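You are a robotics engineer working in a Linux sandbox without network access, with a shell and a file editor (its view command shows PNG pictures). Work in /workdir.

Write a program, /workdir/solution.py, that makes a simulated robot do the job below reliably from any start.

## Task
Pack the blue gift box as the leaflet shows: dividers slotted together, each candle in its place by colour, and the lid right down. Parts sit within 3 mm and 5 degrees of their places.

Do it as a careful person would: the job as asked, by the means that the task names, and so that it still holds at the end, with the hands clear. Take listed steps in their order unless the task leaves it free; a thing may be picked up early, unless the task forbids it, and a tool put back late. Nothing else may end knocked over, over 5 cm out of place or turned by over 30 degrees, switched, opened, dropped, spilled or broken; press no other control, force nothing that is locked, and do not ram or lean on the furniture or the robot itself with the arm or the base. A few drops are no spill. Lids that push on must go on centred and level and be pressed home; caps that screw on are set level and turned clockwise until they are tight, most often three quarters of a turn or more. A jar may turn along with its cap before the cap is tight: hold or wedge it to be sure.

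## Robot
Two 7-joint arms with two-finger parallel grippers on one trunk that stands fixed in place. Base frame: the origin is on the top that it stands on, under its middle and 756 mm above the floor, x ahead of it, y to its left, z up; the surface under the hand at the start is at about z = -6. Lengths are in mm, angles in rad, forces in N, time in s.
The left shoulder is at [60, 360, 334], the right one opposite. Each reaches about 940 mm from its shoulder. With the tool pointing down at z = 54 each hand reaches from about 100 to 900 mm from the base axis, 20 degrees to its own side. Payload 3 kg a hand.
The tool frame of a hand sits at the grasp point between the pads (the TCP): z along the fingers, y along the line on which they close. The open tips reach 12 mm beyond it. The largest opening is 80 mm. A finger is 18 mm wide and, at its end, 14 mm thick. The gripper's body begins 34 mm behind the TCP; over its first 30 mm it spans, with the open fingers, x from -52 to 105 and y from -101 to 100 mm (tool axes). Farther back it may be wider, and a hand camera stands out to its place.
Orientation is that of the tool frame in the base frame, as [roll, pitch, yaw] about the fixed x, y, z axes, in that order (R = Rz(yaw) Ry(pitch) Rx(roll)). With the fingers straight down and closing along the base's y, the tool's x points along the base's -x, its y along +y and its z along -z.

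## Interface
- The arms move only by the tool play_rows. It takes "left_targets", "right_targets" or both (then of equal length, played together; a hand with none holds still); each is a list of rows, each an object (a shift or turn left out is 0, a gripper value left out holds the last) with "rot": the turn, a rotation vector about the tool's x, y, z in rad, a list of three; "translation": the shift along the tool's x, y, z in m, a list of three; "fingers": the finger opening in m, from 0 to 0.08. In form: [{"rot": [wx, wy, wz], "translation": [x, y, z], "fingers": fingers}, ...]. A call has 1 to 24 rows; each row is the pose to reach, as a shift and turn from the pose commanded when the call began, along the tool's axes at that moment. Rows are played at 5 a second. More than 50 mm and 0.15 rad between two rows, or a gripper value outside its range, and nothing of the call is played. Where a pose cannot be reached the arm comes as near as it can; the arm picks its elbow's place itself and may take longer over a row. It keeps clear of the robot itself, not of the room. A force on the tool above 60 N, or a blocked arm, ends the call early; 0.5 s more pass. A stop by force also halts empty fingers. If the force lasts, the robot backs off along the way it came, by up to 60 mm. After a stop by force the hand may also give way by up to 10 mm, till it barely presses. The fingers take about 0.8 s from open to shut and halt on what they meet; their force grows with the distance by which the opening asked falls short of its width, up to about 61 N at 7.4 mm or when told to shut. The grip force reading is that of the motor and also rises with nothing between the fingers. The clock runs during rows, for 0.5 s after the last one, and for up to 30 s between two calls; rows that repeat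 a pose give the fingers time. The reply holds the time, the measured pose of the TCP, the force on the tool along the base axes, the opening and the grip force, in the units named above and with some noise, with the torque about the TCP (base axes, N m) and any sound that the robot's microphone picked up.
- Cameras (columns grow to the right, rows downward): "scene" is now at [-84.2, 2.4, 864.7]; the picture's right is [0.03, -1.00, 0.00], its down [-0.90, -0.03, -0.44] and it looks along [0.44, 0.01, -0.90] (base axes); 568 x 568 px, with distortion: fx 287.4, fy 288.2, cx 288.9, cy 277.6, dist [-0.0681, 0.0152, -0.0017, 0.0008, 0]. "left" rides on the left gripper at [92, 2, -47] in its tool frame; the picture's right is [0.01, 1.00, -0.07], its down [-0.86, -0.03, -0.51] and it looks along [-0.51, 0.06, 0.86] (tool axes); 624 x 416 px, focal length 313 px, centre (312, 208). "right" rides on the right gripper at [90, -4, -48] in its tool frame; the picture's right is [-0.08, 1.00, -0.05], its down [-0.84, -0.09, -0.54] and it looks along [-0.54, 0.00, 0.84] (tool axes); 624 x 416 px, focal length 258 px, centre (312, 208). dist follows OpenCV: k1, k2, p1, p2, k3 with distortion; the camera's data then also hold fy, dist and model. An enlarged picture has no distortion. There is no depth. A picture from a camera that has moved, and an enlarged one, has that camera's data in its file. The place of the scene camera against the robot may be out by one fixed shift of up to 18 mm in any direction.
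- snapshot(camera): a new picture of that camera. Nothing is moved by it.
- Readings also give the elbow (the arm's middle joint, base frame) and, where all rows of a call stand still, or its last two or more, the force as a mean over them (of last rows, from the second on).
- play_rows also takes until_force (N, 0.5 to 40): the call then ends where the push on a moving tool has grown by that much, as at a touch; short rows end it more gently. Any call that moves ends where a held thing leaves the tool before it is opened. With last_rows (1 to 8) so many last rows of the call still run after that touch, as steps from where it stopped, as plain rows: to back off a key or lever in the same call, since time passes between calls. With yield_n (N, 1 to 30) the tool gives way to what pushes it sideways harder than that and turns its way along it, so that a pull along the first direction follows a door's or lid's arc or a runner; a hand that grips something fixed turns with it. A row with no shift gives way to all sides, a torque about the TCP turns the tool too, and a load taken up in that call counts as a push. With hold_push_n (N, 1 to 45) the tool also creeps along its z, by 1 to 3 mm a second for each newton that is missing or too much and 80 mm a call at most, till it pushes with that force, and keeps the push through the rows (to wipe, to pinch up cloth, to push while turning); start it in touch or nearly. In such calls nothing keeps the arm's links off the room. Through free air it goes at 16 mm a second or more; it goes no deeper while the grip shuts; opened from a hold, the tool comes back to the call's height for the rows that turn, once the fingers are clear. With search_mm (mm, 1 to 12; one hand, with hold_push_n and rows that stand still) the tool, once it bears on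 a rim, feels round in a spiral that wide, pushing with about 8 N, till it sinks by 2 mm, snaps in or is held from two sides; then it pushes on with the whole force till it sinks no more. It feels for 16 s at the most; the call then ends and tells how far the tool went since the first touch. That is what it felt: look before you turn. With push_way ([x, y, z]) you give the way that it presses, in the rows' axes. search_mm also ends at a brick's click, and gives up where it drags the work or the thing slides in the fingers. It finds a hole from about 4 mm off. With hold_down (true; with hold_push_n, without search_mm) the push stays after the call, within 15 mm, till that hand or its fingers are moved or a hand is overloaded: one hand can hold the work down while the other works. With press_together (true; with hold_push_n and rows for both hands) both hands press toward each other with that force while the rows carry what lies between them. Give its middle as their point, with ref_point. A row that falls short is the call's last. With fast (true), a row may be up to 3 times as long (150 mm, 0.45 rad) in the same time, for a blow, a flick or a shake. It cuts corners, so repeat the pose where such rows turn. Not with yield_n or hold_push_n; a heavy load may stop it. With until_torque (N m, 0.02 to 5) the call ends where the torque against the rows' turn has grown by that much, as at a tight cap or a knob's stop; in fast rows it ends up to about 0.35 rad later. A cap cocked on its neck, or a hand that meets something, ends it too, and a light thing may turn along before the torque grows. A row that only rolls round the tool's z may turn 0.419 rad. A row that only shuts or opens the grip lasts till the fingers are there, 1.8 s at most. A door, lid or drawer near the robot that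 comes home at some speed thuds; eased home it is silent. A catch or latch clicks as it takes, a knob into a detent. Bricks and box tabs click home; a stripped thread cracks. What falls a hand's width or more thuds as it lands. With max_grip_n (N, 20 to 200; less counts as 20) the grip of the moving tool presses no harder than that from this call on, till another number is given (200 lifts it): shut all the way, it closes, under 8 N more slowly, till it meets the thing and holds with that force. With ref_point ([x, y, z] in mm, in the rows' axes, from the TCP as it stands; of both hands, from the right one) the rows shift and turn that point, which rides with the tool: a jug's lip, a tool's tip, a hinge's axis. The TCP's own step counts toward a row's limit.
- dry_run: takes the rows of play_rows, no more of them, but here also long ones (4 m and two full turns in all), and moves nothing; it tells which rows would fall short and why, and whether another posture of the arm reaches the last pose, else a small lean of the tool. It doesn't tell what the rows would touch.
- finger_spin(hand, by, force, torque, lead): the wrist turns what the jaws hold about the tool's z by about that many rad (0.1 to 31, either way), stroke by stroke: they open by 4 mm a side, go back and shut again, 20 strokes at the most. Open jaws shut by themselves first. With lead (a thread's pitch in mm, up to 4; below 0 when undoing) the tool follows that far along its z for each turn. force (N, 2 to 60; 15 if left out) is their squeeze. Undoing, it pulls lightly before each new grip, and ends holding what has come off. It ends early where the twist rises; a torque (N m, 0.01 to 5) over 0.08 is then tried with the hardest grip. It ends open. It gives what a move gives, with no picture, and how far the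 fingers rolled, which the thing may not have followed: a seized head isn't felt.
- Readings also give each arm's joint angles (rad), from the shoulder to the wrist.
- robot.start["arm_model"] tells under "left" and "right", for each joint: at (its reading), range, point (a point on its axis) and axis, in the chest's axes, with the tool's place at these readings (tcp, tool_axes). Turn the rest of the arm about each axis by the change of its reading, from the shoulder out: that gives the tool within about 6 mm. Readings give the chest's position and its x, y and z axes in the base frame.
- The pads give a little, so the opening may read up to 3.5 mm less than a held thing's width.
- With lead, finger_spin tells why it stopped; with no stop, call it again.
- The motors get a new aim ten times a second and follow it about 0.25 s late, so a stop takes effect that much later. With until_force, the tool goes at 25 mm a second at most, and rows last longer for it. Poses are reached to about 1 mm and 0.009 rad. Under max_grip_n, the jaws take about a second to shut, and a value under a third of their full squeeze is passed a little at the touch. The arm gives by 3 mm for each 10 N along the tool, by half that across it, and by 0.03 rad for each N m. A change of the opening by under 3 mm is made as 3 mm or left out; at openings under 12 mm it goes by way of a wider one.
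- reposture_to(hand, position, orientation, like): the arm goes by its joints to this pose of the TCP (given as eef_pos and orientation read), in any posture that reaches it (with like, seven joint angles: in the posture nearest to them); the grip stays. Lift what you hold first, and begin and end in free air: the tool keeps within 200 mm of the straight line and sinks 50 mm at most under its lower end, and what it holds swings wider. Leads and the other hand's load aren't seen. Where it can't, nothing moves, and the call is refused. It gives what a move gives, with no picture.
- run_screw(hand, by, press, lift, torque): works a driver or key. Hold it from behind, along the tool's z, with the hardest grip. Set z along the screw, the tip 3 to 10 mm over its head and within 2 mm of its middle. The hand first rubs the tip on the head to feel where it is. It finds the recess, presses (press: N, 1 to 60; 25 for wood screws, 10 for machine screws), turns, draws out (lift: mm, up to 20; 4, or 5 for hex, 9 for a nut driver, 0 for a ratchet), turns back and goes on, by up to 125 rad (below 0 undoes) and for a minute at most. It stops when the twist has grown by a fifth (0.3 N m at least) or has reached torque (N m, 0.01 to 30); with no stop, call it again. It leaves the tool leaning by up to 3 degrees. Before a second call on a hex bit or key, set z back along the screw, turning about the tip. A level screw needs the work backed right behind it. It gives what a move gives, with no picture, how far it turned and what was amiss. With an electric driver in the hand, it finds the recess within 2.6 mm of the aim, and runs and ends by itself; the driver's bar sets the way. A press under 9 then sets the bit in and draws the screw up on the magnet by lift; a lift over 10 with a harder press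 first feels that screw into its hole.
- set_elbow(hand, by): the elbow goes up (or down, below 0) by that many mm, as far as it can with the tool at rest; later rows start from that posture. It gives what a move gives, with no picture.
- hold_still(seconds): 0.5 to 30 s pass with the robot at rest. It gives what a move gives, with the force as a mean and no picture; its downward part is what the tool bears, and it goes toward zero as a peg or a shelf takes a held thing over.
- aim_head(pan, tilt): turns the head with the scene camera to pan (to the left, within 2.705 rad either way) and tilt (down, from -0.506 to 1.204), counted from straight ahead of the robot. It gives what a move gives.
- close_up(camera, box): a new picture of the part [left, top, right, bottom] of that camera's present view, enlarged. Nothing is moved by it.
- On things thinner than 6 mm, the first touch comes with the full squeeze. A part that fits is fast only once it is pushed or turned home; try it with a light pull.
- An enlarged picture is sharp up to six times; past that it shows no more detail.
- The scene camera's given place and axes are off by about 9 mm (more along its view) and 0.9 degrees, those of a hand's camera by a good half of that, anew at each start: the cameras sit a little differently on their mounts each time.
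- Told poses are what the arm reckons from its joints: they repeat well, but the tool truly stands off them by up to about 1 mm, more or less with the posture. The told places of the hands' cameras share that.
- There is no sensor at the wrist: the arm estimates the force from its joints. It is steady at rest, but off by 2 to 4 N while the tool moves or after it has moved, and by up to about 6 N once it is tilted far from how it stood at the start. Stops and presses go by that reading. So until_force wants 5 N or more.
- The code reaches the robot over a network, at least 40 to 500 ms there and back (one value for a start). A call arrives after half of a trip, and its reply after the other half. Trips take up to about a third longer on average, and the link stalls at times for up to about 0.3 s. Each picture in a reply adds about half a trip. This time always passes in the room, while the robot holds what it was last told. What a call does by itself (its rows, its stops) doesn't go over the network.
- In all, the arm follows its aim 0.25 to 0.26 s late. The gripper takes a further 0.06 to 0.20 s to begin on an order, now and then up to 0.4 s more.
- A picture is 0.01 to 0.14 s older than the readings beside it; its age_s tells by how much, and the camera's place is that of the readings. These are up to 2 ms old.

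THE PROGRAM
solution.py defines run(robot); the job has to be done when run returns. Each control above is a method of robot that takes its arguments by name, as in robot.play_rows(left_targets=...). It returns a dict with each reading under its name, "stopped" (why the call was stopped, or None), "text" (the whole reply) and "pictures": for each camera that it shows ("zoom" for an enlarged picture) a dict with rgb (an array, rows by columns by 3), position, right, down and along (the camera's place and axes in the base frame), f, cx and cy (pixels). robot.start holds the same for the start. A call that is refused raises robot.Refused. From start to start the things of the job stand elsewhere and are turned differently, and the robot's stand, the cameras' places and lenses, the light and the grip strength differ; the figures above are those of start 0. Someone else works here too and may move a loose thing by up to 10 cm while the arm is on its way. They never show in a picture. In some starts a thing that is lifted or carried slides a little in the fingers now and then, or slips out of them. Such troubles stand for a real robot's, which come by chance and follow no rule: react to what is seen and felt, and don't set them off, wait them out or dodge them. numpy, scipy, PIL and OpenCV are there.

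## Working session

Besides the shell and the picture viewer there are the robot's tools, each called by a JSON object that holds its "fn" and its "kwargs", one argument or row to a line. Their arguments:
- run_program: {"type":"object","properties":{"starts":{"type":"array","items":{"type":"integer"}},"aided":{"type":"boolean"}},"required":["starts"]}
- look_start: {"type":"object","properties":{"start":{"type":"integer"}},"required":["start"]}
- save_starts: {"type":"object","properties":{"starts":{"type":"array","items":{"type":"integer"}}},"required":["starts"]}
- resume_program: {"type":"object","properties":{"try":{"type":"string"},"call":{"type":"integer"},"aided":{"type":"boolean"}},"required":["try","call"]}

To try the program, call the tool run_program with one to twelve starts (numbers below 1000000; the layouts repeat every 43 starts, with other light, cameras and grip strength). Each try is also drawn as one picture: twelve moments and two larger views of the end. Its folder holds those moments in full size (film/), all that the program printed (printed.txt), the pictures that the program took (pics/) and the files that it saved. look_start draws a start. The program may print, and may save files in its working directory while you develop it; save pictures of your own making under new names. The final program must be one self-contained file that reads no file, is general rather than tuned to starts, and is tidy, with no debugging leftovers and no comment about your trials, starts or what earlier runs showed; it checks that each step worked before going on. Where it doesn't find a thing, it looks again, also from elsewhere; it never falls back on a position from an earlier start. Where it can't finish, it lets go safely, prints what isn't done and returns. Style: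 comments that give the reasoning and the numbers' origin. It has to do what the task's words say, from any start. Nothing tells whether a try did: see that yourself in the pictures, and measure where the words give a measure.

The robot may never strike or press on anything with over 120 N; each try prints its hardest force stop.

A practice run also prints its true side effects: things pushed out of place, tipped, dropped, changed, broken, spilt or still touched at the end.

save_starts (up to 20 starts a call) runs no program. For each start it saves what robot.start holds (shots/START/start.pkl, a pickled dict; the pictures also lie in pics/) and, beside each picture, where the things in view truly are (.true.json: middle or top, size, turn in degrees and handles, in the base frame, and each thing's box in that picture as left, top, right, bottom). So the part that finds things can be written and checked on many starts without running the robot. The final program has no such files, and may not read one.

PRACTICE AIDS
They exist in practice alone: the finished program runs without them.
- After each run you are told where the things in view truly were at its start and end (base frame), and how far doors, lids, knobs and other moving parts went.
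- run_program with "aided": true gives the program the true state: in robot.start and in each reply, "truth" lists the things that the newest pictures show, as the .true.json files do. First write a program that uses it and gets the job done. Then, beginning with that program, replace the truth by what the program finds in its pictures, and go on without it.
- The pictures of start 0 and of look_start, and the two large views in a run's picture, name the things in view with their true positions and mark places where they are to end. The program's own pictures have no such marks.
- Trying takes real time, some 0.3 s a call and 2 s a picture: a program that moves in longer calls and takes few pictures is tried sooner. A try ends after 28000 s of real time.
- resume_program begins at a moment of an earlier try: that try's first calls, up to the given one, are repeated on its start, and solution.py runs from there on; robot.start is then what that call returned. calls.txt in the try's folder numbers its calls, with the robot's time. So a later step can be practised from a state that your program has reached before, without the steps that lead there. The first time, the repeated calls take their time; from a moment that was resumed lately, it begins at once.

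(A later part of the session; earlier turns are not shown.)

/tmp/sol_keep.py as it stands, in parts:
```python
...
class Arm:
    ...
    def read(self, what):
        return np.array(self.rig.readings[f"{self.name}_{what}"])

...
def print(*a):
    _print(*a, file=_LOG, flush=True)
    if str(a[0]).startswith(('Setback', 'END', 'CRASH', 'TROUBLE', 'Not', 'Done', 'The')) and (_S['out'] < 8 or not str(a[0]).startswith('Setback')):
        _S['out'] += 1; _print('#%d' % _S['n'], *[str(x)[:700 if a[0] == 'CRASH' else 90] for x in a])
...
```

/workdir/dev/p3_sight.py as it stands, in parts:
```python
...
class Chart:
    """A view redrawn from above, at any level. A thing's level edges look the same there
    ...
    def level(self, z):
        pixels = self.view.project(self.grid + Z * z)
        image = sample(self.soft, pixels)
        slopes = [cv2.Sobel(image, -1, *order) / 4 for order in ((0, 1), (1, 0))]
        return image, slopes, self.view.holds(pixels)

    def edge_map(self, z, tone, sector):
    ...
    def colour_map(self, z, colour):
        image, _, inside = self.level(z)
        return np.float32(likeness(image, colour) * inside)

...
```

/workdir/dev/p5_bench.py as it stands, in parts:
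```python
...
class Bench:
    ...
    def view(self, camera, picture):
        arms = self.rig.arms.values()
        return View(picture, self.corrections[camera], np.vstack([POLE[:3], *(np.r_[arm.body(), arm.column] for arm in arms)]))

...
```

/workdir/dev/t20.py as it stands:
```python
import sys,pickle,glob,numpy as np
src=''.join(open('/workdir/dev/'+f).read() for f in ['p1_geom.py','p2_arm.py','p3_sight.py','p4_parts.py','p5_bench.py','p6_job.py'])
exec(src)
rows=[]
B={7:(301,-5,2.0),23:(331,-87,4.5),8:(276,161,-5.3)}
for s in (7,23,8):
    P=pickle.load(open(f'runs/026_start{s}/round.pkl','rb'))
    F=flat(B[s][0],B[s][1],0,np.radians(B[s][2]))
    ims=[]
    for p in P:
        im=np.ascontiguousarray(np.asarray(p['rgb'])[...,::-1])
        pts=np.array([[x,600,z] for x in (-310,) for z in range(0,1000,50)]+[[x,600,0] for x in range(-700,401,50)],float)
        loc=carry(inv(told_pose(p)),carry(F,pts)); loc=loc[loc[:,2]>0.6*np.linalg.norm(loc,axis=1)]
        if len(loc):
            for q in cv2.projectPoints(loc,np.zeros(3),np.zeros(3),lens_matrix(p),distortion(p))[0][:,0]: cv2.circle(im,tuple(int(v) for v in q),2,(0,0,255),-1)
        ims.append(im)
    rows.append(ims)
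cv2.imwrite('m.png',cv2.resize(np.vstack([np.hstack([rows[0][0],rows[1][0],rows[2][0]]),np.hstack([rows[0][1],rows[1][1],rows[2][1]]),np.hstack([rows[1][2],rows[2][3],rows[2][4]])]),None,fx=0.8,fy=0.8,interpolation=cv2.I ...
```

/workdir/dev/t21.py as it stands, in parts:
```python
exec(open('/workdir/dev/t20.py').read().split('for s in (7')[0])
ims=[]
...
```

{"fn": "run_program", "kwargs": {
  "starts": [7,14,13,9,23,10,11,15],
  "aided": true
}}

```text
start 7: the simulator could not run this start; take another

start 14: the simulator could not run this start; take another

start 13: the simulator could not run this start; take another

start 9: the program ran to its end; ended at 672 s after 380 calls; force stops 0; side effects: none; picture: runs/027_start9/film.png
truly, at the start (base frame, mm): gift box middle [411.0, 175.0, 13.0], turned 153.0 degrees; long divider middle [256.0, 425.0, 24.0], turned 89.0 degrees; short divider middle [298.0, 424.0, 24.0], turned 89.0 degrees; short divider middle [340.0, 423.0, 24.0], turned 89.0 degrees; purple votive middle [283.0, -97.0, 34.0], turned 16.0 degrees; cream votive middle [492.0, 456.0, 23.0], turned 92.0 degrees; yellow votive middle [398.0, 514.0, 33.0], turned 83.0 degrees; yellow votive middle [158.0, -67.0, 23.0], turned -101.0 degrees; cream votive middle [197.0, -254.0, 34.0], turned 78.0 degrees; purple votive middle [402.0, 419.0, 33.0], turned 4.0 degrees; gift box lid middle [395.0, -153.0, 38.0], turned 119.0 degrees; gift box leaflet middle [588.0, -212.0, 129.0], turned -92.0 degrees; lid board middle [330.0, -169.0, 2.0], turned -93.0 degrees; yellow t-shirt middle [613.0, 159.0, 42.0], its own corners (two of the hem, then the upper outer ends) [[517.0, 206.0, -2.0], [548.0, 186.0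, -3.0], [514.0, 124.0, 26.0], [516.0, 138.0, 0.0]], the middle of its top edge [670.0, 135.0, 75.0], 12% lying open; divider board middle [335.0, 423.0, 7.0], turned -91.0 degrees
truly, at the end (base frame, mm): gift box middle [411.0, 175.0, 13.0], turned 153.0 degrees; cream votive middle [421.0, 194.0, 26.0], turned 80.0 degrees; yellow votive middle [441.0, 134.0, 26.0], turned 87.0 degrees; gift box lid middle [411.0, 175.0, 47.0], turned 153.0 degrees; divider board middle [335.0, 423.0, 7.0], turned -91.0 degrees
#380 Done: the box is packed and shut.
#380 END calls 380 sim 672 s cpu 334 s

start 23: the simulator could not run this start; take another

start 10: the simulator could not run this start; take another

start 11: the simulator could not run this start; take another

start 15: the program ran to its end; ended at 835 s after 397 calls; force stops 0; side effects: none; picture: runs/027_start15/film.png
truly, at the start (base frame, mm): gift box middle [384.0, 10.0, 10.0], turned 75.0 degrees; long divider middle [296.0, 309.0, 21.0], turned 84.0 degrees; short divider middle [338.0, 305.0, 21.0], turned 84.0 degrees; short divider middle [379.0, 301.0, 21.0], turned 84.0 degrees; cream votive middle [279.0, -322.0, 30.0], turned 81.0 degrees; purple votive middle [440.0, 386.0, 30.0], turned 32.0 degrees; yellow votive middle [476.0, 317.0, 30.0], turned 162.0 degrees; yellow votive middle [247.0, -198.0, 30.0], turned 80.0 degrees; purple votive middle [502.0, 399.0, 30.0], turned 89.0 degrees; cream votive middle [208.0, -358.0, 30.0], turned -66.0 degrees; gift box lid middle [399.0, -344.0, 34.0], turned -95.0 degrees; divider board middle [375.0, 302.0, 4.0], turned -96.0 degrees; gift box leaflet middle [606.0, -366.0, 126.0], turned -91.0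 degrees; yellow t-shirt middle [613.0, 47.0, 39.0], its own corners (two of the hem, then the upper outer ends) [[515.0, 89.0, -5.0], [546.0, 71.0, -5.0], [515.0, 7.0, 24.0], [517.0, 21.0, -3.0]], the middle of its top edge [671.0, 25.0, 72.0], 12% lying open; lid board middle [334.0, -298.0, -2.0], turned -89.0 degrees
truly, at the end (base frame, mm): gift box middle [385.0, 10.0, 10.0], turned 75.0 degrees; short divider middle [379.0, -11.0, 11.0], turned -15.0 degrees; purple votive middle [406.0, 4.0, 23.0], turned -29.0 degrees; yellow votive middle [351.0, -28.0, 23.0], turned 72.0 degrees; purple votive middle [363.0, 16.0, 23.0], turned 59.0 degrees; gift box lid middle [384.0, 11.0, 44.0], turned -105.0 degrees; divider board middle [373.0, 302.0, 4.0], turned -96.0 degrees; lid board middle [334.0, -298.0, -2.0], turned -89.0 degrees; gift box leaflet middle [606.0, -366.0, 126.0], turned -91.0 degrees; yellow t-shirt middle [613.0, 47.0, 39.0], its own corners (two of the hem, then the upper outer ends) [[515.0, 89.0, -5.0], [546.0, 71.0, -5.0], [515.0, 7.0, 24.0], [517.0, 21.0, -3.0]], the middle of its top edge [671.0, 25.0, 72.0], 12% lying open
#397 Done: the box is packed and shut.
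#397 END calls 397 sim 835 s cpu 386 s
```

```bash
cd /workdir; ls -d runs/025* runs/026* runs/027*; for d in runs/027*; do echo $d $(ls $d | wc -l) $(du -sh $d | cut -f1); done; df -h /workdir /tmp | cat; free -m; nproc; cat runs/027_start15/log.txt | cut -c1-220 | head -120
```

```text
runs/025_start12
runs/025_start13
runs/025_start14
runs/025_start19
runs/025_start23
runs/025_start24
runs/025_start27
runs/025_start4
runs/025_start7
runs/025_start9
runs/026_start23
runs/026_start7
runs/026_start8
runs/027_start10
runs/027_start11
runs/027_start13
runs/027_start14
runs/027_start15
runs/027_start23
runs/027_start7
runs/027_start9
runs/027_start10 60 17M
runs/027_start11 58 15M
runs/027_start13 40 13M
runs/027_start14 26 8.4M
runs/027_start15 239 59M
runs/027_start23 40 11M
runs/027_start7 40 11M
runs/027_start9 226 58M
Filesystem      Size  Used Avail Use% Mounted on
/dev/vda        252G  4.4G   77G   6% /
/dev/vda        252G  4.4G   77G   6% /
               total        used        free      shared  buff/cache   available
Mem:            3984         345        3681          13         163        3639
Swap:              0           0           0
2
#10 t15 search  -> box@[380.  28.  11.] 0.90; rack@[333. 327.  10.] 0.98; lid@[ 399. -334.   16.] 0.85; leaflet@[ 594. -349.  134.] 0.99; long divider@[ 0.  0. 15.] 0.00; short divider@[ 0.  0. 15.] 0.00; short divider@[
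#23 t41 calibrate left -> [-0.1 -5.5  3.9  0.7 -0.1  0.5] scene [ 8.8 -7.  11.4 -0.   0.5 -0.1] scale 0.9631 box [384.3   9.6  -6.9   0.    0.   75.2]
#37 t66 calibrate right -> [-2.7 -2.6 -6.7 -0.4  0.4  0.3] scene [ 8.2 -8.  11.9 -0.   0.5 -0. ] scale 0.9610 box [384.1  10.1  -5.7   0.    0.   75.2]
#44 t73 search  -> box@[384.  10.  11.] 0.90; rack@[337. 304.  10.] 0.98; lid@[ 404. -349.   15.] 0.86; leaflet@[ 603. -365.  128.] 0.99; long divider@[ 0.  0. 15.] 0.00; short divider@[ 0.  0. 15.] 0.00; short divider@[
#45 t73 read_leaflet scene -> (yellow,purple,cream,cream,purple,yellow)
#46 t73 find_board  -> 1
#48 t73 fetch  -> long divider@[296. 308.  22.] right d0.0 c1.4(0 deg) w2 / right d0.0 c1.0(0 deg) w2
#54 t95 sight right long divider@[296. 308.  22.] True -> 1.08 ERR[ 0.2 -0.   1.4] tilt 0
#57 t99 sight right long divider@[296. 309.  22.] False -> 0.50 ERR[ 0.6 -0.3  1.4] tilt 0
#69 t120 measure_held  -> long divider box [384.2  10.   -5.8   0.    0.   75.1] grip [-0.9  0.2 26.5  0.2  0.1 -0. ] sup (0.84,0.82,0.96,0.92) gap 1.5 left ERR[-0.1 -0.5  0.3] tilt 0
#72 t213 measure_held  -> long divider box [384.   10.1  -6.    0.    0.   75.1] grip [-0.8  0.3 26.8  0.2  0.  -0. ] sup (0.77,0.89,0.95,0.88) gap 1.5 left ERR[ 0.2 -0.   0.7] tilt 0
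#76 t223 lower  -> 0.5 F[-3.1 -1.7  5.5]
miss long divider [0.4 0.1 0.3] 0.2
#81 t229 miss  -> 0.15 ERR[0.4 0.  0.1] tilt 0 sup (0.84,0.99)
#81 t229 fetch  -> short divider@[379. 301.  22.] left d0.6 c2.6(0 deg) w2 / left d0.6 c1.2(0 deg) w2
#85 t240 sight left short divider@[379. 301.  22.] True -> 1.79 ERR[0.6 1.3 1.4] tilt 0
#88 t243 sight left short divider@[380. 302.  22.] False -> 1.17 ERR[0.5 2.5 1.4] tilt 0
#98 t258 measure_held  -> short divider box [383.9   9.3  -6.2   0.    0.   75.4] grip [11.2  0.1 28.1  0.1 -0.1 -0. ] sup (0.91,0.94,0.68,0.67) gap 1.5 right ERR[-0.6 -0.4 -0.4] tilt 0
#101 t265 measure_held  -> short divider box [384.    9.1  -6.3   0.    0.   75.4] grip [11.7  0.  28.1  0.1 -0.2 -0. ] sup (0.93,0.93,0.85,0.72) gap 1.5 right ERR[ 0.3 -0.5  0.2] tilt 0
#105 t274 lower  -> -0.2 F[-2.5  0.   5.2]
miss short divider [0.1 0.3 0. ] 0.1
#110 t280 miss  -> 0.12 ERR[ 0.3 -0.4 -0.2] tilt 0 sup (0.71,0.93)
#110 t280 fetch  -> short divider@[338. 307.  22.] left d2.2 c3.0(23 deg) w2 / left d2.2 c1.2(23 deg) w2
#114 t290 sight left short divider@[338. 307.  22.] True -> 1.33 ERR[0.6 1.9 1.4] tilt 0
#117 t294 sight left short divider@[338. 307.  22.] False -> 4.05 ERR[-0.4  5.4  1.4] tilt 0
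#127 t309 measure_held  -> short divider box [383.9   9.4  -6.    0.    0.   75.4] grip [20.4 -0.  24.3  0.2 23.2  0. ] sup (0.88,0.93,1.00,0.74) gap 1.3 right ERR[-0.4 -0.1  0. ] tilt 0
#130 t313 measure_held  -> short divider box [384.    9.5  -6.1   0.    0.   75.4] grip [20.3 -0.  24.5  0.2 23.   0. ] sup (0.93,0.95,0.50,0.68) gap 1.3 right ERR[-0.2  0.2  0.2] tilt 0
#134 t326 lower  -> 0.6 F[-2.8  0.9  9.4]
miss short divider [-0.8  1.2  0.7] 1.4
#139 t332 miss  -> 0.47 ERR[-0.9  0.4  0.7] tilt 1 sup (0.37,0.74)
#139 t332 fetch  -> purple candle@[500. 398.  27.] left d0.0 c0.6(0 deg) w37 / left d0.0 c1.8(0 deg) w37
#145 t343 sight left purple candle@[500. 398.  27.] True -> 2.15 ERR[0.4 0.3 1.2] tilt 0
#148 t346 sight left purple candle@[501. 399.  27.] False -> 0.15 ERR[0.5 0.4 1.2] tilt 0
#158 t362 measure_held  -> purple candle box [384.2   9.6  -6.    0.    0.   75.3] grip [-0.7  0.1 45.4  0.  -0.8 -0. ] sup (0.86,0.95,0.74,0.75) gap 36.9 right ERR[ 0.1 -0.6  0.2] tilt 0
#161 t365 measure_held  -> purple candle box [384.1   9.3  -6.2   0.    0.   75.3] grip [-0.8  0.1 45.8  0.  -0.8 -0. ] sup (0.88,0.96,0.64,0.73) gap 36.9 right ERR[ 0.1 -1.   0.2] tilt 1
#165 t376 lower  -> 0.1 F[-1.1 -0.2  2.7]
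miss purple candle [ 0.1 -0.2 -0.4] 0.0
#170 t382 miss  -> 0.07 ERR[-0.5 -1.  -0.3] tilt 0 sup (0.64,0.90)
#170 t382 fetch  -> purple candle@[441. 386.  27.] left d0.0 c1.0(0 deg) w37 / left d0.0 c1.8(0 deg) w37
#174 t391 sight left purple candle@[441. 386.  27.] True -> 1.66 ERR[0.  0.7 1.2] tilt 0
#177 t394 sight left purple candle@[439. 387.  27.] False -> 0.92 ERR[0.6 1.4 1.2] tilt 0
#190 t416 measure_held  -> purple candle box [384.1   9.5  -6.3   0.    0.   75.3] grip [-1.5  0.1 46.4 -0.3 -0.   0. ] sup (0.92,0.92,0.60,0.87) gap 37.0 right ERR[-0.5 -0.8 -0.4] tilt 0
#193 t428 measure_held  -> purple candle box [384.2   9.2  -6.1   0.    0.   75.3] grip [-1.2  0.1 46.4 -0.3  0.3 -0. ] sup (0.90,0.94,0.67,0.87) gap 37.0 right ERR[ 0.4 -0.2 -0.3] tilt 0
#197 t445 lower  -> 0.0 F[-0.4 -0.4  0.1]
miss purple candle [-1.1 -0.4 -0.5] 0.6
#202 t450 miss  -> 0.39 ERR[ 0.1 -1.  -0.4] tilt 0 sup (0.69,0.88)
#202 t450 fetch  -> yellow candle@[475. 318.  27.] left d0.0 c0.6(0 deg) w37 / left d0.0 c1.9(0 deg) w37
#208 t464 sight left yellow candle@[475. 318.  27.] True -> 1.41 ERR[0.6 0.2 1.2] tilt 0
#211 t468 sight left yellow candle@[476. 317.  27.] False -> 0.38 ERR[1.  0.3 1.2] tilt 0
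#221 t483 measure_held  -> yellow candle box [384.    9.4  -6.2   0.    0.   75.4] grip [-0.9 -0.  46.6  0.   0.3  0. ] sup (0.82,0.83,0.85,0.91) gap 37.0 right ERR[ 0.  -0.3 -1.2] tilt 0
#224 t487 measure_held  -> yellow candle box [384.    9.6  -6.4   0.    0.   75.4] grip [-1.1 -0.  46.4 -0.   0.2  0. ] sup (0.79,0.79,0.78,0.84) gap 37.0 right ERR[-0.2  0.2 -0.7] tilt 0
#228 t497 lower  -> -0.6 F[-0.9  0.9  1.1]
miss yellow candle [-0.2  0.1 -0.3] 0.1
#233 t502 miss  -> 0.07 ERR[ 0.  -0.4 -0.5] tilt 0 sup (0.79,0.71)
#233 t502 fetch  -> cream candle@[ 279. -321.   27.] right d2.4 c1.7(34 deg) w37 / right d2.4 c1.7(34 deg) w37
#237 t512 sight right cream candle@[ 279. -321.   27.] True -> 0.89 ERR[0.3 0.2 1.2] tilt 0
#240 t516 sight right cream candle@[ 279. -322.   27.] False -> 0.47 ERR[-0.1  0.4  1.2] tilt 0
#251 t536 measure_held  -> cream candle box [383.9  10.4  -6.    0.    0.   75.4] grip [-27.8   0.1  40.3   0.1 -34.5   0.1] sup (0.87,0.87,0.95,0.93) gap 37.0 left ERR[-0.7 -0.4 -0.1] tilt 0
#254 t540 measure_held  -> cream candle box [384.1  10.4  -6.2   0.    0.   75.3] grip [-27.8   0.1  40.1   0.1 -34.3   0.1] sup (0.85,0.88,0.92,0.94) gap 37.0 left ERR[-0.4 -0.2 -0.2] tilt 0
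#258 t549 lower  -> -0.5 F[-2.1  1.2  4.2]
miss cream candle [ 0.3  0.7 -0.6] 0.1
#263 t555 miss  -> 0.27 ERR[-0.   0.2 -0.4] tilt 0 sup (0.89,0.92)
#263 t555 fetch  -> yellow candle@[ 248. -200.   27.] left d0.0 c0.6(0 deg) w37 / left d0.0 c2.3(0 deg) w37
#271 t572 sight left yellow candle@[ 248. -200.   27.] True -> 0.70 ERR[ 0.4 -1.1  1.2] tilt 0
#274 t576 sight left yellow candle@[ 247. -199.   27.] False -> 0.19 ERR[ 0.6 -1.2  1.2] tilt 0
#286 t594 measure_held  -> yellow candle box [384.7   9.9  -5.7   0.    0.   75.3] grip [-0.9  0.1 45.5  0.1 -0.2 -0. ] sup (0.94,0.77,0.79,0.77) gap 37.0 right ERR[ 0.1 -0.9  0.7] tilt 0
#289 t598 measure_held  -> yellow candle box [384.6   9.7  -5.9   0.    0.   75.3] grip [-0.7  0.1 45.5  0.1 -0.1 -0. ] sup (0.91,0.78,0.66,0.75) gap 37.0 right ERR[ 0.2 -0.3  0.8] tilt 0
#295 t609 lower  -> 0.5 F[-1.7  0.6  3.3]
miss yellow candle [-0.8  0.4 -0.5] 0.8
#300 t615 miss  -> 0.31 ERR[-0.2 -0.3 -0.1] tilt 0 sup (0.77,0.77)
#300 t615 fetch  -> cream candle@[ 208. -358.   27.] right d1.0 c1.9(47 deg) w37 / NONE
#303 t629 sight right cream candle@[ 208. -358.   27.] True -> 0.92 ERR[-0.3 -0.6  1.2] tilt 0
#306 t632 sight right cream candle@[ 208. -359.   27.] False -> 0.30 ERR[-0.3 -0.4  1.2] tilt 0
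#311 t642 exchange  -> cream candle@[ 207. -358.  112.] NONE
#312 t642 clearings cream candle@[ 207. -358.  112.] -> ([216.   68.   -5.7],[208.  -48.   -5.7],[152.  148.   -5.7],[ 132.  -116.    -5.7])
#317 t656 lower  -> -0.2 F[-2.9  1.3  2.4]
#320 t661 set_down right -> None
#327 t676 locate  -> 3 views cream candle@[207. -48.  16.] 0.93 z-axis [-0.01  0.01  1.  ] ERR[-0.7  0.3 -0.3] tilt 0
marks 0.31187026836813786 0.045
#327 t676 fetch  -> cream candle@[207. -48.  16.] left d0.0 c0.9(1 deg) w37 / left d0.0 c2.2(0 deg) w37
#332 t692 sight left cream candle@[207. -48.  16.] True -> 1.49 ERR[-0.1 -0.8 -0.3] tilt 0
#335 t695 sight left cream candle@[208. -49.  16.] False -> 1.01 ERR[-0.1 -0.7 -0.3] tilt 0
#345 t710 measure_held  -> cream candle box [384.5   9.6  -5.8   0.    0.   75.4] grip [-0.7 -0.3 44.8  0.  -0.3  0. ] sup (0.87,0.87,0.76,0.68) gap 36.9 right ERR[-0.4 -0.4  0.4] tilt 0
#348 t714 measure_held  -> cream candle box [384.4   9.4  -5.8   0.    0.   75.4] grip [-1.1 -0.3 44.5  0.  -0.5 -0. ] sup (0.84,0.87,0.80,0.80) gap 36.9 right ERR[-0.3 -1.   0.1] tilt 0
#352 t724 lower  -> -0.4 F[0.4 0.  1. ]
miss cream candle [ 0.3 -0.  -0.8] 0.8
#357 t729 miss  -> 0.16 ERR[ 0.3  0.3 -0.5] tilt 0 sup (0.93,0.94)
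miss yellow candle [ 0.4  0.  -0.3] 0.1
#363 t746 miss  -> 0.12 ERR[ 0.5 -0.4  0. ] tilt 0 sup (0.73,0.78,0.86)
miss purple candle [ 0.6 -0.7 -0.3] 0.4
#363 t746 miss  -> 0.30 ERR[ 0.  -1.5 -0.2] tilt 0 sup (0.67,0.69,0.61)
miss cream candle [ 0.6  0.5 -1. ] 0.5
#363 t746 miss  -> 0.27 ERR[ 0.3 -0.7 -0.9] tilt 0 sup (0.89,0.90,0.86)
miss cream candle [ 0.2 -0.2 -1.1] 0.4
#363 t746 miss  -> 0.11 ERR[-0.1  0.1 -0.8] tilt 0 sup (0.96,0.95,0.87)
miss purple candle [-1.4 -0.5 -0.7] 0.7
#363 t746 miss  -> 0.51 ERR[-0.4 -0.7 -0.6] tilt 0 sup (0.70,0.59,0.92)
miss yellow candle [-0.9 -0.6 -1. ] 0.3
#363 t746 miss  -> 0.34 ERR[-0.6 -1.1 -0.9] tilt 0 sup (0.80,0.77,0.90)
#363 t746 fetch  -> lid@[ 398. -344.   26.] right d0.0 c1.8(0 deg) w17 / right d0.0 c0.9(0 deg) w17
#367 t761 sight right lid@[ 398. -344.   26.] True -> 0.77 ERR[-0.8 -0.9  1.7] tilt 0
#370 t764 sight right lid@[ 398. -345.   26.] False -> 0.72 ERR[-1.1 -0.8  1.6] tilt 0
#380 t780 measure_held  -> lid box [384.2   9.8  -5.7   0.    0.   75.2] grip [-0.2  0.3 56.5 -0.1 -0.1  0. ] sup (None,0.77,0.89,0.88) gap 16.1 left ERR[ 0.3 -0.1  0.6] tilt 0
#383 t783 measure_held  -> lid box [384.2  10.   -5.9   0.    0.   75.3] grip [-0.6  0.2 56.6 -0.1 -0.3  0. ] sup (None,0.77,0.90,0.80) gap 16.1 left ERR[-0.1  0.3  0.4] tilt 0
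#391 t797 lower  -> -0.4 F[-5.8 -2.2 16.9]
miss lid [-0.1  0.1  0.2] 0.1
#396 t803 miss  -> 0.12 ERR[ 0.5 -0.5  1. ] tilt 0 sup (0.80,0.75)
Done: the box is packed and shut.
END calls 397 sim 835 s cpu 386 s
```

```bash
cd /workdir && for d in runs/027_start{7,14,13,23,10,11} runs/025_start{14,13,9,23}; do echo "== $d"; tail -2 $d/log.txt | cut -c1-200; ls -lt --time-style=full-iso $d | sed -n 2,4p | cut -c24-; ls -ltr --time-style=full-iso $d | sed -n 2,2p | cut -c24-; tail -2 $d/calls.txt 2>/dev/null; cat $d/printed.txt 2>/dev/null | tail -3; done; ls -ltr --time-style=full-iso runs/027_start15 | grep ' r[0-9]' | awk '{print $7,$9}' | cut -c1-8,19- | tr '\n' ' '
```

```text
== runs/027_start7
#30 t53 calibrate left -> [ 3.2  1.   3.9  0.1 -0.6  0.3] scene [13.5  0.2  3.  -0.1  0.4 -0.8] scale 1.0257 box [229.6 -54.   -6.8   0.    0.   57.7]
#45 t85 calibrate right -> [ 0.7 -3.9 -3.4 -1.   0.5  0.6] scene [14.5 -0.5  2.2 -0.1  0.4 -0.8] scale 1.0255 box [229.9 -54.8  -6.    0.    0.   57.7]
t   4096 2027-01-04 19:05:35.704539554 +0000 pics
t    770 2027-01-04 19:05:22.165263969 +0000 log.txt
t  46160 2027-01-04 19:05:22.160560356 +0000 o034.jpg
t 118551 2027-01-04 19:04:08.315006058 +0000 solution.py
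== runs/027_start14
#10 t13 search  -> box@[350. -16.  11.] 0.88; rack@[338. 255.  10.] 0.97; lid@[ 437. -290.   16.] 0.83; leaflet@[ 659. -393.  134.] 0.99; long divider@[ 0.  0. 15.] 0.00; short divider@[ 0.  0. 15.] 0
#25 t40 calibrate left -> [ 1.8 -0.3  4.5  0.  -0.   0.1] scene [ 9.   3.1 -3.7 -0.2 -0.5  0.2] scale 0.9891 box [342.  -14.9  -4.1   0.    0.   29.5]
t   4096 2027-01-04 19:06:50.193267682 +0000 pics
t    618 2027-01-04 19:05:10.944610254 +0000 log.txt
t  42546 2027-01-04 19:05:10.944610254 +0000 o012.jpg
t 118551 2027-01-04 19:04:33.408720016 +0000 solution.py
== runs/027_start13
#23 t40 calibrate left -> [-9.1 -0.3  3.  -0.1  0.2 -0.1] scene [-4.8 -5.8 38.6 -0.8  1.2  0.2] scale 1.0086 box [343.2  52.6  -5.1   0.    0.  -25.2]
#37 t62 calibrate right -> [ 1.9  2.1 -0.3  0.3  0.4 -0. ] scene [-6.4 -6.3 36.3 -0.9  1.3  0.4] scale 1.0121 box [343.2  52.3  -5.    0.    0.  -25.4]
t   4096 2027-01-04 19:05:30.925264339 +0000 pics
t    758 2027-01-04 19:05:10.757263488 +0000 log.txt
t  40507 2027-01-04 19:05:10.756165349 +0000 o026.jpg
t 118551 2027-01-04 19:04:11.959615495 +0000 solution.py
== runs/027_start23
#29 t52 calibrate left -> [-0.4  2.6  1.9  0.3 -0.1  0.2] scene [ 1.6  8.7 15.9 -0.1 -1.1 -0.5] scale 0.9950 box [272.4 -21.8   0.4   0.    0.    9.4]
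#43 t76 calibrate right -> [ 3.2  0.   8.4 -0.1 -0.4  0.4] scene [-1.1  8.9 13.2 -0.1 -1.  -0.2] scale 0.9974 box [272.5 -20.4   0.6   0.    0.    9. ]
t   4096 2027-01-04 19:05:23.585264029 +0000 pics
t    776 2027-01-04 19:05:13.971615869 +0000 log.txt
t  52214 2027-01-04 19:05:13.971615869 +0000 o032.jpg
t 118551 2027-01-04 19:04:05.776829463 +0000 solution.py
== runs/027_start10
#54 t90 sight right long divider@[254. 305.  28.] True -> 0.29 ERR[-0.1 -1.1  1.3] tilt 0
#57 t94 sight right long divider@[254. 305.  28.] False -> 0.14 ERR[-0.1 -1.3  1.3] tilt 0
t   4096 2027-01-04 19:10:47.765277703 +0000 pics
t   1617 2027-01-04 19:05:18.830431845 +0000 log.txt
t  40447 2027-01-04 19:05:18.830431845 +0000 o057.jpg
t 118551 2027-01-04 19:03:51.238385374 +0000 solution.py
== runs/027_start11
#54 t80 fetch  -> long divider@[266. 216.  28.] right d0.0 c1.2(0 deg) w2 / right d0.0 c0.8(0 deg) w2
#62 t103 sight right long divider@[266. 216.  28.] True -> 2.34 ERR[-0.8 -0.4  0.2] tilt 0
t   1527 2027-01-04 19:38:54.657348853 +0000 log.txt
t  44022 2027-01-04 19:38:54.657348853 +0000 o062.jpg
t  41035 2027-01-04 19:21:34.537304982 +0000 r062.jpg
t 118551 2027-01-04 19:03:53.425540158 +0000 solution.py
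== runs/025_start14
#10 t14 search  -> box@[350. -16.  11.] 0.87; rack@[338. 255.  10.] 0.97; lid@[ 437. -290.   16.] 0.81; leaflet@[ 659. -393.  134.] 0.99; long divider@[ 0.  0. 15.] 0.00; short divider@[ 0.  0. 15.] 0
t  38171 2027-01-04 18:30:53.153176702 +0000 r022.jpg
t  52109 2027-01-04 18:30:45.525176380 +0000 o023.jpg
t  45571 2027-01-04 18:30:37.289176033 +0000 r023.jpg
t 117731 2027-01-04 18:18:51.173146250 +0000 solution.py
== runs/025_start13
#10 t15 search  -> box@[349.  70.  11.] 0.71; rack@[0. 0. 6.] 0.00; lid@[ 362. -265.   61.] 0.83; leaflet@[ 596. -352.  151.] 0.79; long divider@[ 0.  0. 15.] 0.00; short divider@[ 0.  0. 15.] 0.00; s
t   4096 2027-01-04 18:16:00.847841462 +0000 pics
t    455 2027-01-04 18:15:42.573138295 +0000 log.txt
t  71057 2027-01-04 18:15:42.571710900 +0000 o007.jpg
t 117731 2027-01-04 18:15:18.041238044 +0000 solution.py
== runs/025_start9
#54 t93 sight left long divider@[254. 425.  25.] True -> 2.25 ERR[-0.2  0.8  0.8] tilt 0
#57 t97 sight left long divider@[256. 426.  25.] False -> 0.23 ERR[-0.1  0.9  0.8] tilt 0
t   4096 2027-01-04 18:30:21.813175380 +0000 pics
t   1600 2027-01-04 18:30:00.074634883 +0000 log.txt
t  51319 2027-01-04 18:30:00.074634883 +0000 o057.jpg
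t 117731 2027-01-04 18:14:38.684315774 +0000 solution.py
== runs/025_start23
#10 t16 search  -> box@[282. -37.  11.] 0.91; rack@[276. 202.  10.] 0.97; lid@[ 416. -372.   16.] 0.85; leaflet@[ 626. -394.  156.] 0.99; long divider@[ 0.  0. 15.] 0.00; short divider@[ 0.  0. 15.] 0
#29 t57 calibrate left -> [-0.3  3.1  1.6  0.4 -0.1  0.3] scene [ 1.2  8.2 15.3 -0.1 -1.1 -0.4] scale 0.9953 box [272.6 -21.7   0.8   0.    0.    9.3]
t   4096 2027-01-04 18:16:00.973139071 +0000 pics
t    624 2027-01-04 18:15:39.911224657 +0000 log.txt
t  40055 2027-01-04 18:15:39.911224657 +0000 o014.jpg
t 117731 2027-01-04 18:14:38.876108451 +0000 solution.py
19:04:07 r010.jpg 19:04:07 r009.jpg 19:04:07 r008.jpg 19:04:07 r007.jpg 19:04:26 r023.jpg 19:04:26 r022.jpg 19:04:27 r020.jpg 19:04:27 r018.jpg 19:04:27 r016.jpg 19:04:27 r014.jpg 19:04:27 r012.jpg 19:04:48 r037.jpg 19:04:48 r036.jpg 19:04:48 r034.jpg 19:04:48 r032.jpg 19:04:48 r030.jpg 19:04:48 r028.jpg 19:04:48 r026.jpg 19:04:59 r044.jpg 19:04:59 r043.jpg 19:04:59 r042.jpg 19:04:59 r041.jpg 19:05:01 r045.jpg 19:05:02 r046.jpg 19:05:07 r048.jpg 19:05:07 r047.jpg 19:05:17 r054.jpg 19:05:20 r057.jpg 19:38:55 r069.jpg 19:38:55 r068.jpg 19:39:25 r072.jpg 19:39:25 r071.jpg 19:39:39 r081.jpg 19:39:39 r080.jpg 19:39:46 r085.jpg 19:39:48 r088.jpg 19:40:06 r098.jpg 19:40:06 r097.jpg 19:40:13 r101.jpg 19:40:13 r100.jpg 19:40:27 r110.jpg 19:40:27 r109.jpg 19:40:33 r114.jpg 19:40:35 r117.jpg 19:40:51 r127.jpg 19:40:51 r126.jpg 19:40:59 r130.jpg 19:40:59 r129.jpg 19:41:17 r139.jpg 19:41:17 r138.jpg 19:41:24 r145.jpg 19:41:26 r148.jpg 19:41:40 r158.jpg 19:41:40 r157.jpg 19:41:45 r161.jpg 19:41:45 r160.jpg 19:42:01 r170.jpg 19:42:01 r169.jpg 19:42:07 r174.jpg 19:42:09 r177.jpg 19:42:37 r190.jpg 19:42:37 r189.jpg 19:42:57 r193.jpg 19:42:57 r192.jpg 19:43:14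 r202.jpg 19:43:15 r201.jpg 19:43:23 r208.jpg 19:43:26 r211.jpg 19:43:39 r221.jpg 19:43:39 r220.jpg 19:43:43 r224.jpg 19:43:43 r223.jpg 19:43:55 r233.jpg 19:43:55 r232.jpg 19:44:02 r237.jpg 19:44:04 r240.jpg 19:44:21 r251.jpg 19:44:21 r250.jpg 19:44:25 r254.jpg 19:44:25 r253.jpg 19:44:38 r263.jpg 19:44:38 r262.jpg 19:44:50 r271.jpg 19:44:52 r274.jpg 19:45:09 r286.jpg 19:45:09 r285.jpg 19:45:13 r289.jpg 19:45:14 r288.jpg 19:45:30 r300.jpg 19:45:30 r299.jpg 19:45:45 r303.jpg 19:45:48 r306.jpg 19:45:58 r312.jpg 19:46:23 r327.jpg 19:46:23 r324.jpg 19:46:23 r322.jpg 19:46:35 r332.jpg 19:46:37 r335.jpg 19:46:54 r345.jpg 19:46:55 r344.jpg 19:47:00 r348.jpg 19:47:00 r347.jpg 19:47:15 r357.jpg 19:47:15 r356.jpg 19:47:27 r363.jpg 19:47:27 r361.jpg 19:47:27 r359.jpg 19:47:42 r367.jpg 19:47:45 r370.jpg 19:47:58 r380.jpg 19:47:58 r379.jpg 19:48:03 r383.jpg 19:48:03 r382.jpg 19:48:23 r396.jpg 19:48:23 r395.jpg 
```

```bash
cd /workdir && grep -l Fake dev/*.py; dmesg 2>/dev/null | grep -i -E "oom|killed" | tail -8; ls runs/027_start15/pics | head -5; ls runs/027_start15/pics | wc -l; ps aux --sort=-rss | head -5 | cut -c1-200
```

```text
dev/dbg.py
dev/replay.py
dev/t11.py
000_left.json
000_left.png
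000_right.json
000_right.png
000_scene.json
236
USER       PID %CPU %MEM    VSZ   RSS TTY      STAT START   TIME COMMAND
root         1  0.6  0.3  66444 14232 ?        S<Ll 13:51   2:27 /process_api --firecracker-init --addr 0.0.0.0:2024 --max-ws-buffer-size 32768 --block-local-connections --log-vsock-port 5002 --contro
agent     9471  0.0  0.1   7112  4224 ?        R    19:52   0:00 ps aux --sort=-rss
agent      449  0.0  0.1   6764  4124 ?        Ss   13:51   0:00 bash /dev/fd/3
```

```bash
cd /workdir && cat dev/replay.py; ls runs/027_start15/pics | sed -n 6,20p
```

```text
"""replay(run) -> fake robot that gives back the recorded replies"""
import pickle,glob,numpy as np,sys
from PIL import Image
class End(BaseException): pass
class Fake:
    replay=True
    class Refused(Exception): pass
    def __init__(s,run,upto=10**9):
        s.run=run; s.start,s.log=pickle.load(open(run+'/rec.pkl','rb')); s.i=0; s.upto=upto
        s.pics=sorted(glob.glob(run+'/pics/*_zoom.png'),key=lambda f:int(f.split('/')[-1].split('_')[0])); s.k=0
    def __getattr__(s,name):
        def f(**kw):
            if s.i>=min(len(s.log),s.upto): raise End()
            n,k,rep=s.log[s.i]; s.i+=1
            if n!=name or k.get('camera')!=kw.get('camera'): print('DIVERGED at',s.i,n,name); raise End()
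            if isinstance(rep,str): raise s.Refused(rep)
            rep=dict(rep)
            if 'zoom' in rep['pictures']: rep['pictures']={'zoom':dict(rep['pictures']['zoom'],rgb=np.array(Image.open(s.pics[s.k]).convert('RGB')))}; s.k+=1
            return rep
        return f
def find(tag): return sorted(glob.glob(f'/workdir/runs/{tag}' if '_' in tag else f'/workdir/runs/*_start{tag}'))[-1]
000_scene.png
009_zoom.json
009_zoom.png
010_zoom.json
010_zoom.png
011_zoom.json
011_zoom.png
012_zoom.json
012_zoom.png
015_zoom.json
015_zoom.png
017_zoom.json
017_zoom.png
020_zoom.json
020_zoom.png
```

```bash
cd /workdir && cat > /tmp/x.py <<'EOF'
import sys
sys.argv=['x','027_start15','60']
s=open('/workdir/dev/t20.py').read()
s=s.replace("Rig.call=call","""Rig.call=call
oc=Chart.things
def things(self,shape,*a):
    t=time.process_time(); r=oc(self,shape,*a); print('   ',shape.name,self.grid.shape,self.view.log.shape,self.level.cache_info().currsize,self.edge_map.cache_info().currsize,self.colour_map.cache_info().currsize,self.edge_map(0,(0,0,0),0).dtype,'%.2f'%(time.process_time()-t)); return r
Chart.things=things""")
exec(s)
EOF
python3 /tmp/x.py | awk 'NR<24 || NR>36' | head -70; python3 dev/t20.py 027_start15 400 p | grep -E "sol:|built-in|method" | head -50 | cut -c1-130
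```

```text
begin 95
0 play_rows rss 113 peak 118 cpu 1
    leaflet (136, 208, 3) (568, 568, 3) 9 20 5 float32 0.08
    leaflet (136, 204, 3) (568, 568, 3) 9 20 5 float32 0.07
8 close_up rss 152 peak 152 cpu 1
    box (333, 376, 3) (568, 568, 3) 3 45 0 float32 0.45
    lid (333, 376, 3) (568, 568, 3) 5 74 1 float32 0.19
    rack (333, 376, 3) (568, 568, 3) 6 90 2 float32 0.15
    purple candle (277, 320, 3) (568, 568, 3) 4 17 3 float32 0.06
    purple candle (277, 320, 3) (568, 568, 3) 9 74 3 float32 0.14
    yellow candle (277, 320, 3) (568, 568, 3) 9 83 6 float32 0.01
    yellow candle (277, 320, 3) (568, 568, 3) 9 123 6 float32 0.09
    cream candle (277, 320, 3) (568, 568, 3) 9 123 9 float32 0.01
    cream candle (277, 320, 3) (568, 568, 3) 9 143 9 float32 0.10
9 close_up rss 322 peak 322 cpu 3
    lid (325, 357, 3) (568, 568, 3) 1 28 1 float32 0.20
    yellow candle (277, 309, 3) (568, 568, 3) 4 17 3 float32 0.05
    yellow candle (277, 309, 3) (568, 568, 3) 9 74 3 float32 0.12
    cream candle (277, 309, 3) (568, 568, 3) 9 74 6 float32 0.01
    cream candle (277, 309, 3) (568, 568, 3) 9 94 6 float32 0.09
10 reposture_to rss 327 peak 338 cpu 4
    box (124, 124, 3) (416, 624, 3) 3 19 0 float32 0.03
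    box (124, 124, 3) (416, 624, 3) 3 19 0 float32 0.03
    box (124, 124, 3) (416, 624, 3) 2 14 0 float32 0.03
34 reposture_to rss 435 peak 442 cpu 9
    box (124, 124, 3) (416, 624, 3) 2 16 0 float32 0.03
    box (124, 124, 3) (568, 568, 3) 2 15 0 float32 0.03
37 reposture_to rss 454 peak 465 cpu 10
    leaflet (136, 204, 3) (568, 568, 3) 9 20 5 float32 0.07
    leaflet (136, 206, 3) (568, 568, 3) 9 20 5 float32 0.08
42 close_up rss 496 peak 496 cpu 11
    lid (333, 365, 3) (568, 568, 3) 2 28 1 float32 0.25
    rack (333, 365, 3) (568, 568, 3) 5 45 2 float32 0.19
    purple candle (277, 309, 3) (568, 568, 3) 4 17 3 float32 0.06
    purple candle (277, 309, 3) (568, 568, 3) 9 59 3 float32 0.13
    yellow candle (277, 309, 3) (568, 568, 3) 9 68 6 float32 0.01
    yellow candle (277, 309, 3) (568, 568, 3) 9 101 6 float32 0.08
    cream candle (277, 309, 3) (568, 568, 3) 9 101 9 float32 0.01
    cream candle (277, 309, 3) (568, 568, 3) 9 123 9 float32 0.10
43 close_up rss 608 peak 608 cpu 12
    lid (325, 364, 3) (568, 568, 3) 2 28 1 float32 0.21
    yellow candle (277, 316, 3) (568, 568, 3) 4 17 3 float32 0.06
    yellow candle (277, 316, 3) (568, 568, 3) 9 55 3 float32 0.11
    cream candle (277, 316, 3) (568, 568, 3) 9 55 6 float32 0.01
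    cream candle (277, 316, 3) (568, 568, 3) 9 74 6 float32 0.08
end 60 608 608 cpu 16
     12/1    0.000    0.000  146.179  146.179 {built-in method builtins.exec}
        1    0.000    0.000  146.179  146.179 sol:2150(run)
        1    0.002    0.002  146.128  146.128 sol:2134(work)
       13    0.000    0.000  111.388    8.568 sol:2091(advance)
      404    0.129    0.000   63.529    0.157 sol:721(adjust)
     6002    4.941    0.001   59.914    0.010 sol:646(trace)
       36    0.013    0.000   59.046    1.640 sol:1270(measure)
       11    0.000    0.000   57.216    5.201 sol:2076(deliver)
       10    0.002    0.000   55.562    5.556 sol:1978(insert)
       20    0.005    0.000   44.708    2.235 sol:1951(measure_held)
       48    0.005    0.000   37.034    0.772 sol:1658(go_to_any)
      114    0.002    0.000   36.722    0.322 sol:372(travel)
      114    0.517    0.005   36.655    0.322 sol:342(route)
       10    0.001    0.000   34.861    3.486 sol:1672(park)
        3    0.000    0.000   34.795   11.598 sol:1678(park_both)
        1    0.000    0.000   34.736   34.736 sol:2119(finish)
    17814    0.150    0.000   34.472    0.002 sol:350(room)
  3295437   33.025    0.000   33.025    0.000 {method 'reduce' of 'numpy.ufunc' objects}
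       11    0.002    0.000   32.634    2.967 sol:2060(fetch)
     6753    0.225    0.000   30.251    0.004 sol:599(shows)
     2430    0.148    0.000   27.197    0.011 sol:1515(reach)
       11    0.032    0.003   26.812    2.437 sol:1561(fetch)
     2916    0.549    0.000   25.093    0.009 sol:324(plan)
     1216    0.006    0.000   24.197    0.020 sol:1537(take)
    23213    1.192    0.000   23.042    0.001 sol:315(link_room)
     8843   10.013    0.001   21.460    0.002 sol:559(screened)
    24037    8.784    0.000   20.339    0.001 sol:548(cuts)
    84230   14.401    0.000   19.906    0.000 sol:104(clearance)
       16    0.003    0.000   15.020    0.939 sol:2003(miss)
     7597    0.608    0.000   14.366    0.002 sol:633(facing_edges)
        1    0.000    0.000   14.101   14.101 sol:1828(prepare)
  2172990    0.800    0.000   10.723    0.000 {method 'max' of 'numpy.ndarray' objects}
     5609    2.649    0.000   10.515    0.002 sol:185(postures)
    62770    1.619    0.000   10.152    0.000 sol:113(sphere_gap)
    20930    0.154    0.000    9.857    0.000 sol:308(hand_room)
    47052    5.209    0.000    9.692    0.000 sol:173(forward)
      230    0.003    0.000    8.950    0.039 sol:734(fit)
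   558162    0.258    0.000    8.869    0.000 {method 'min' of 'numpy.ndarray' objects}
        2    0.001    0.000    8.015    4.007 sol:1741(search)
   222951    0.166    0.000    7.746    0.000 {method 'sum' of 'numpy.ndarray' objects}
```

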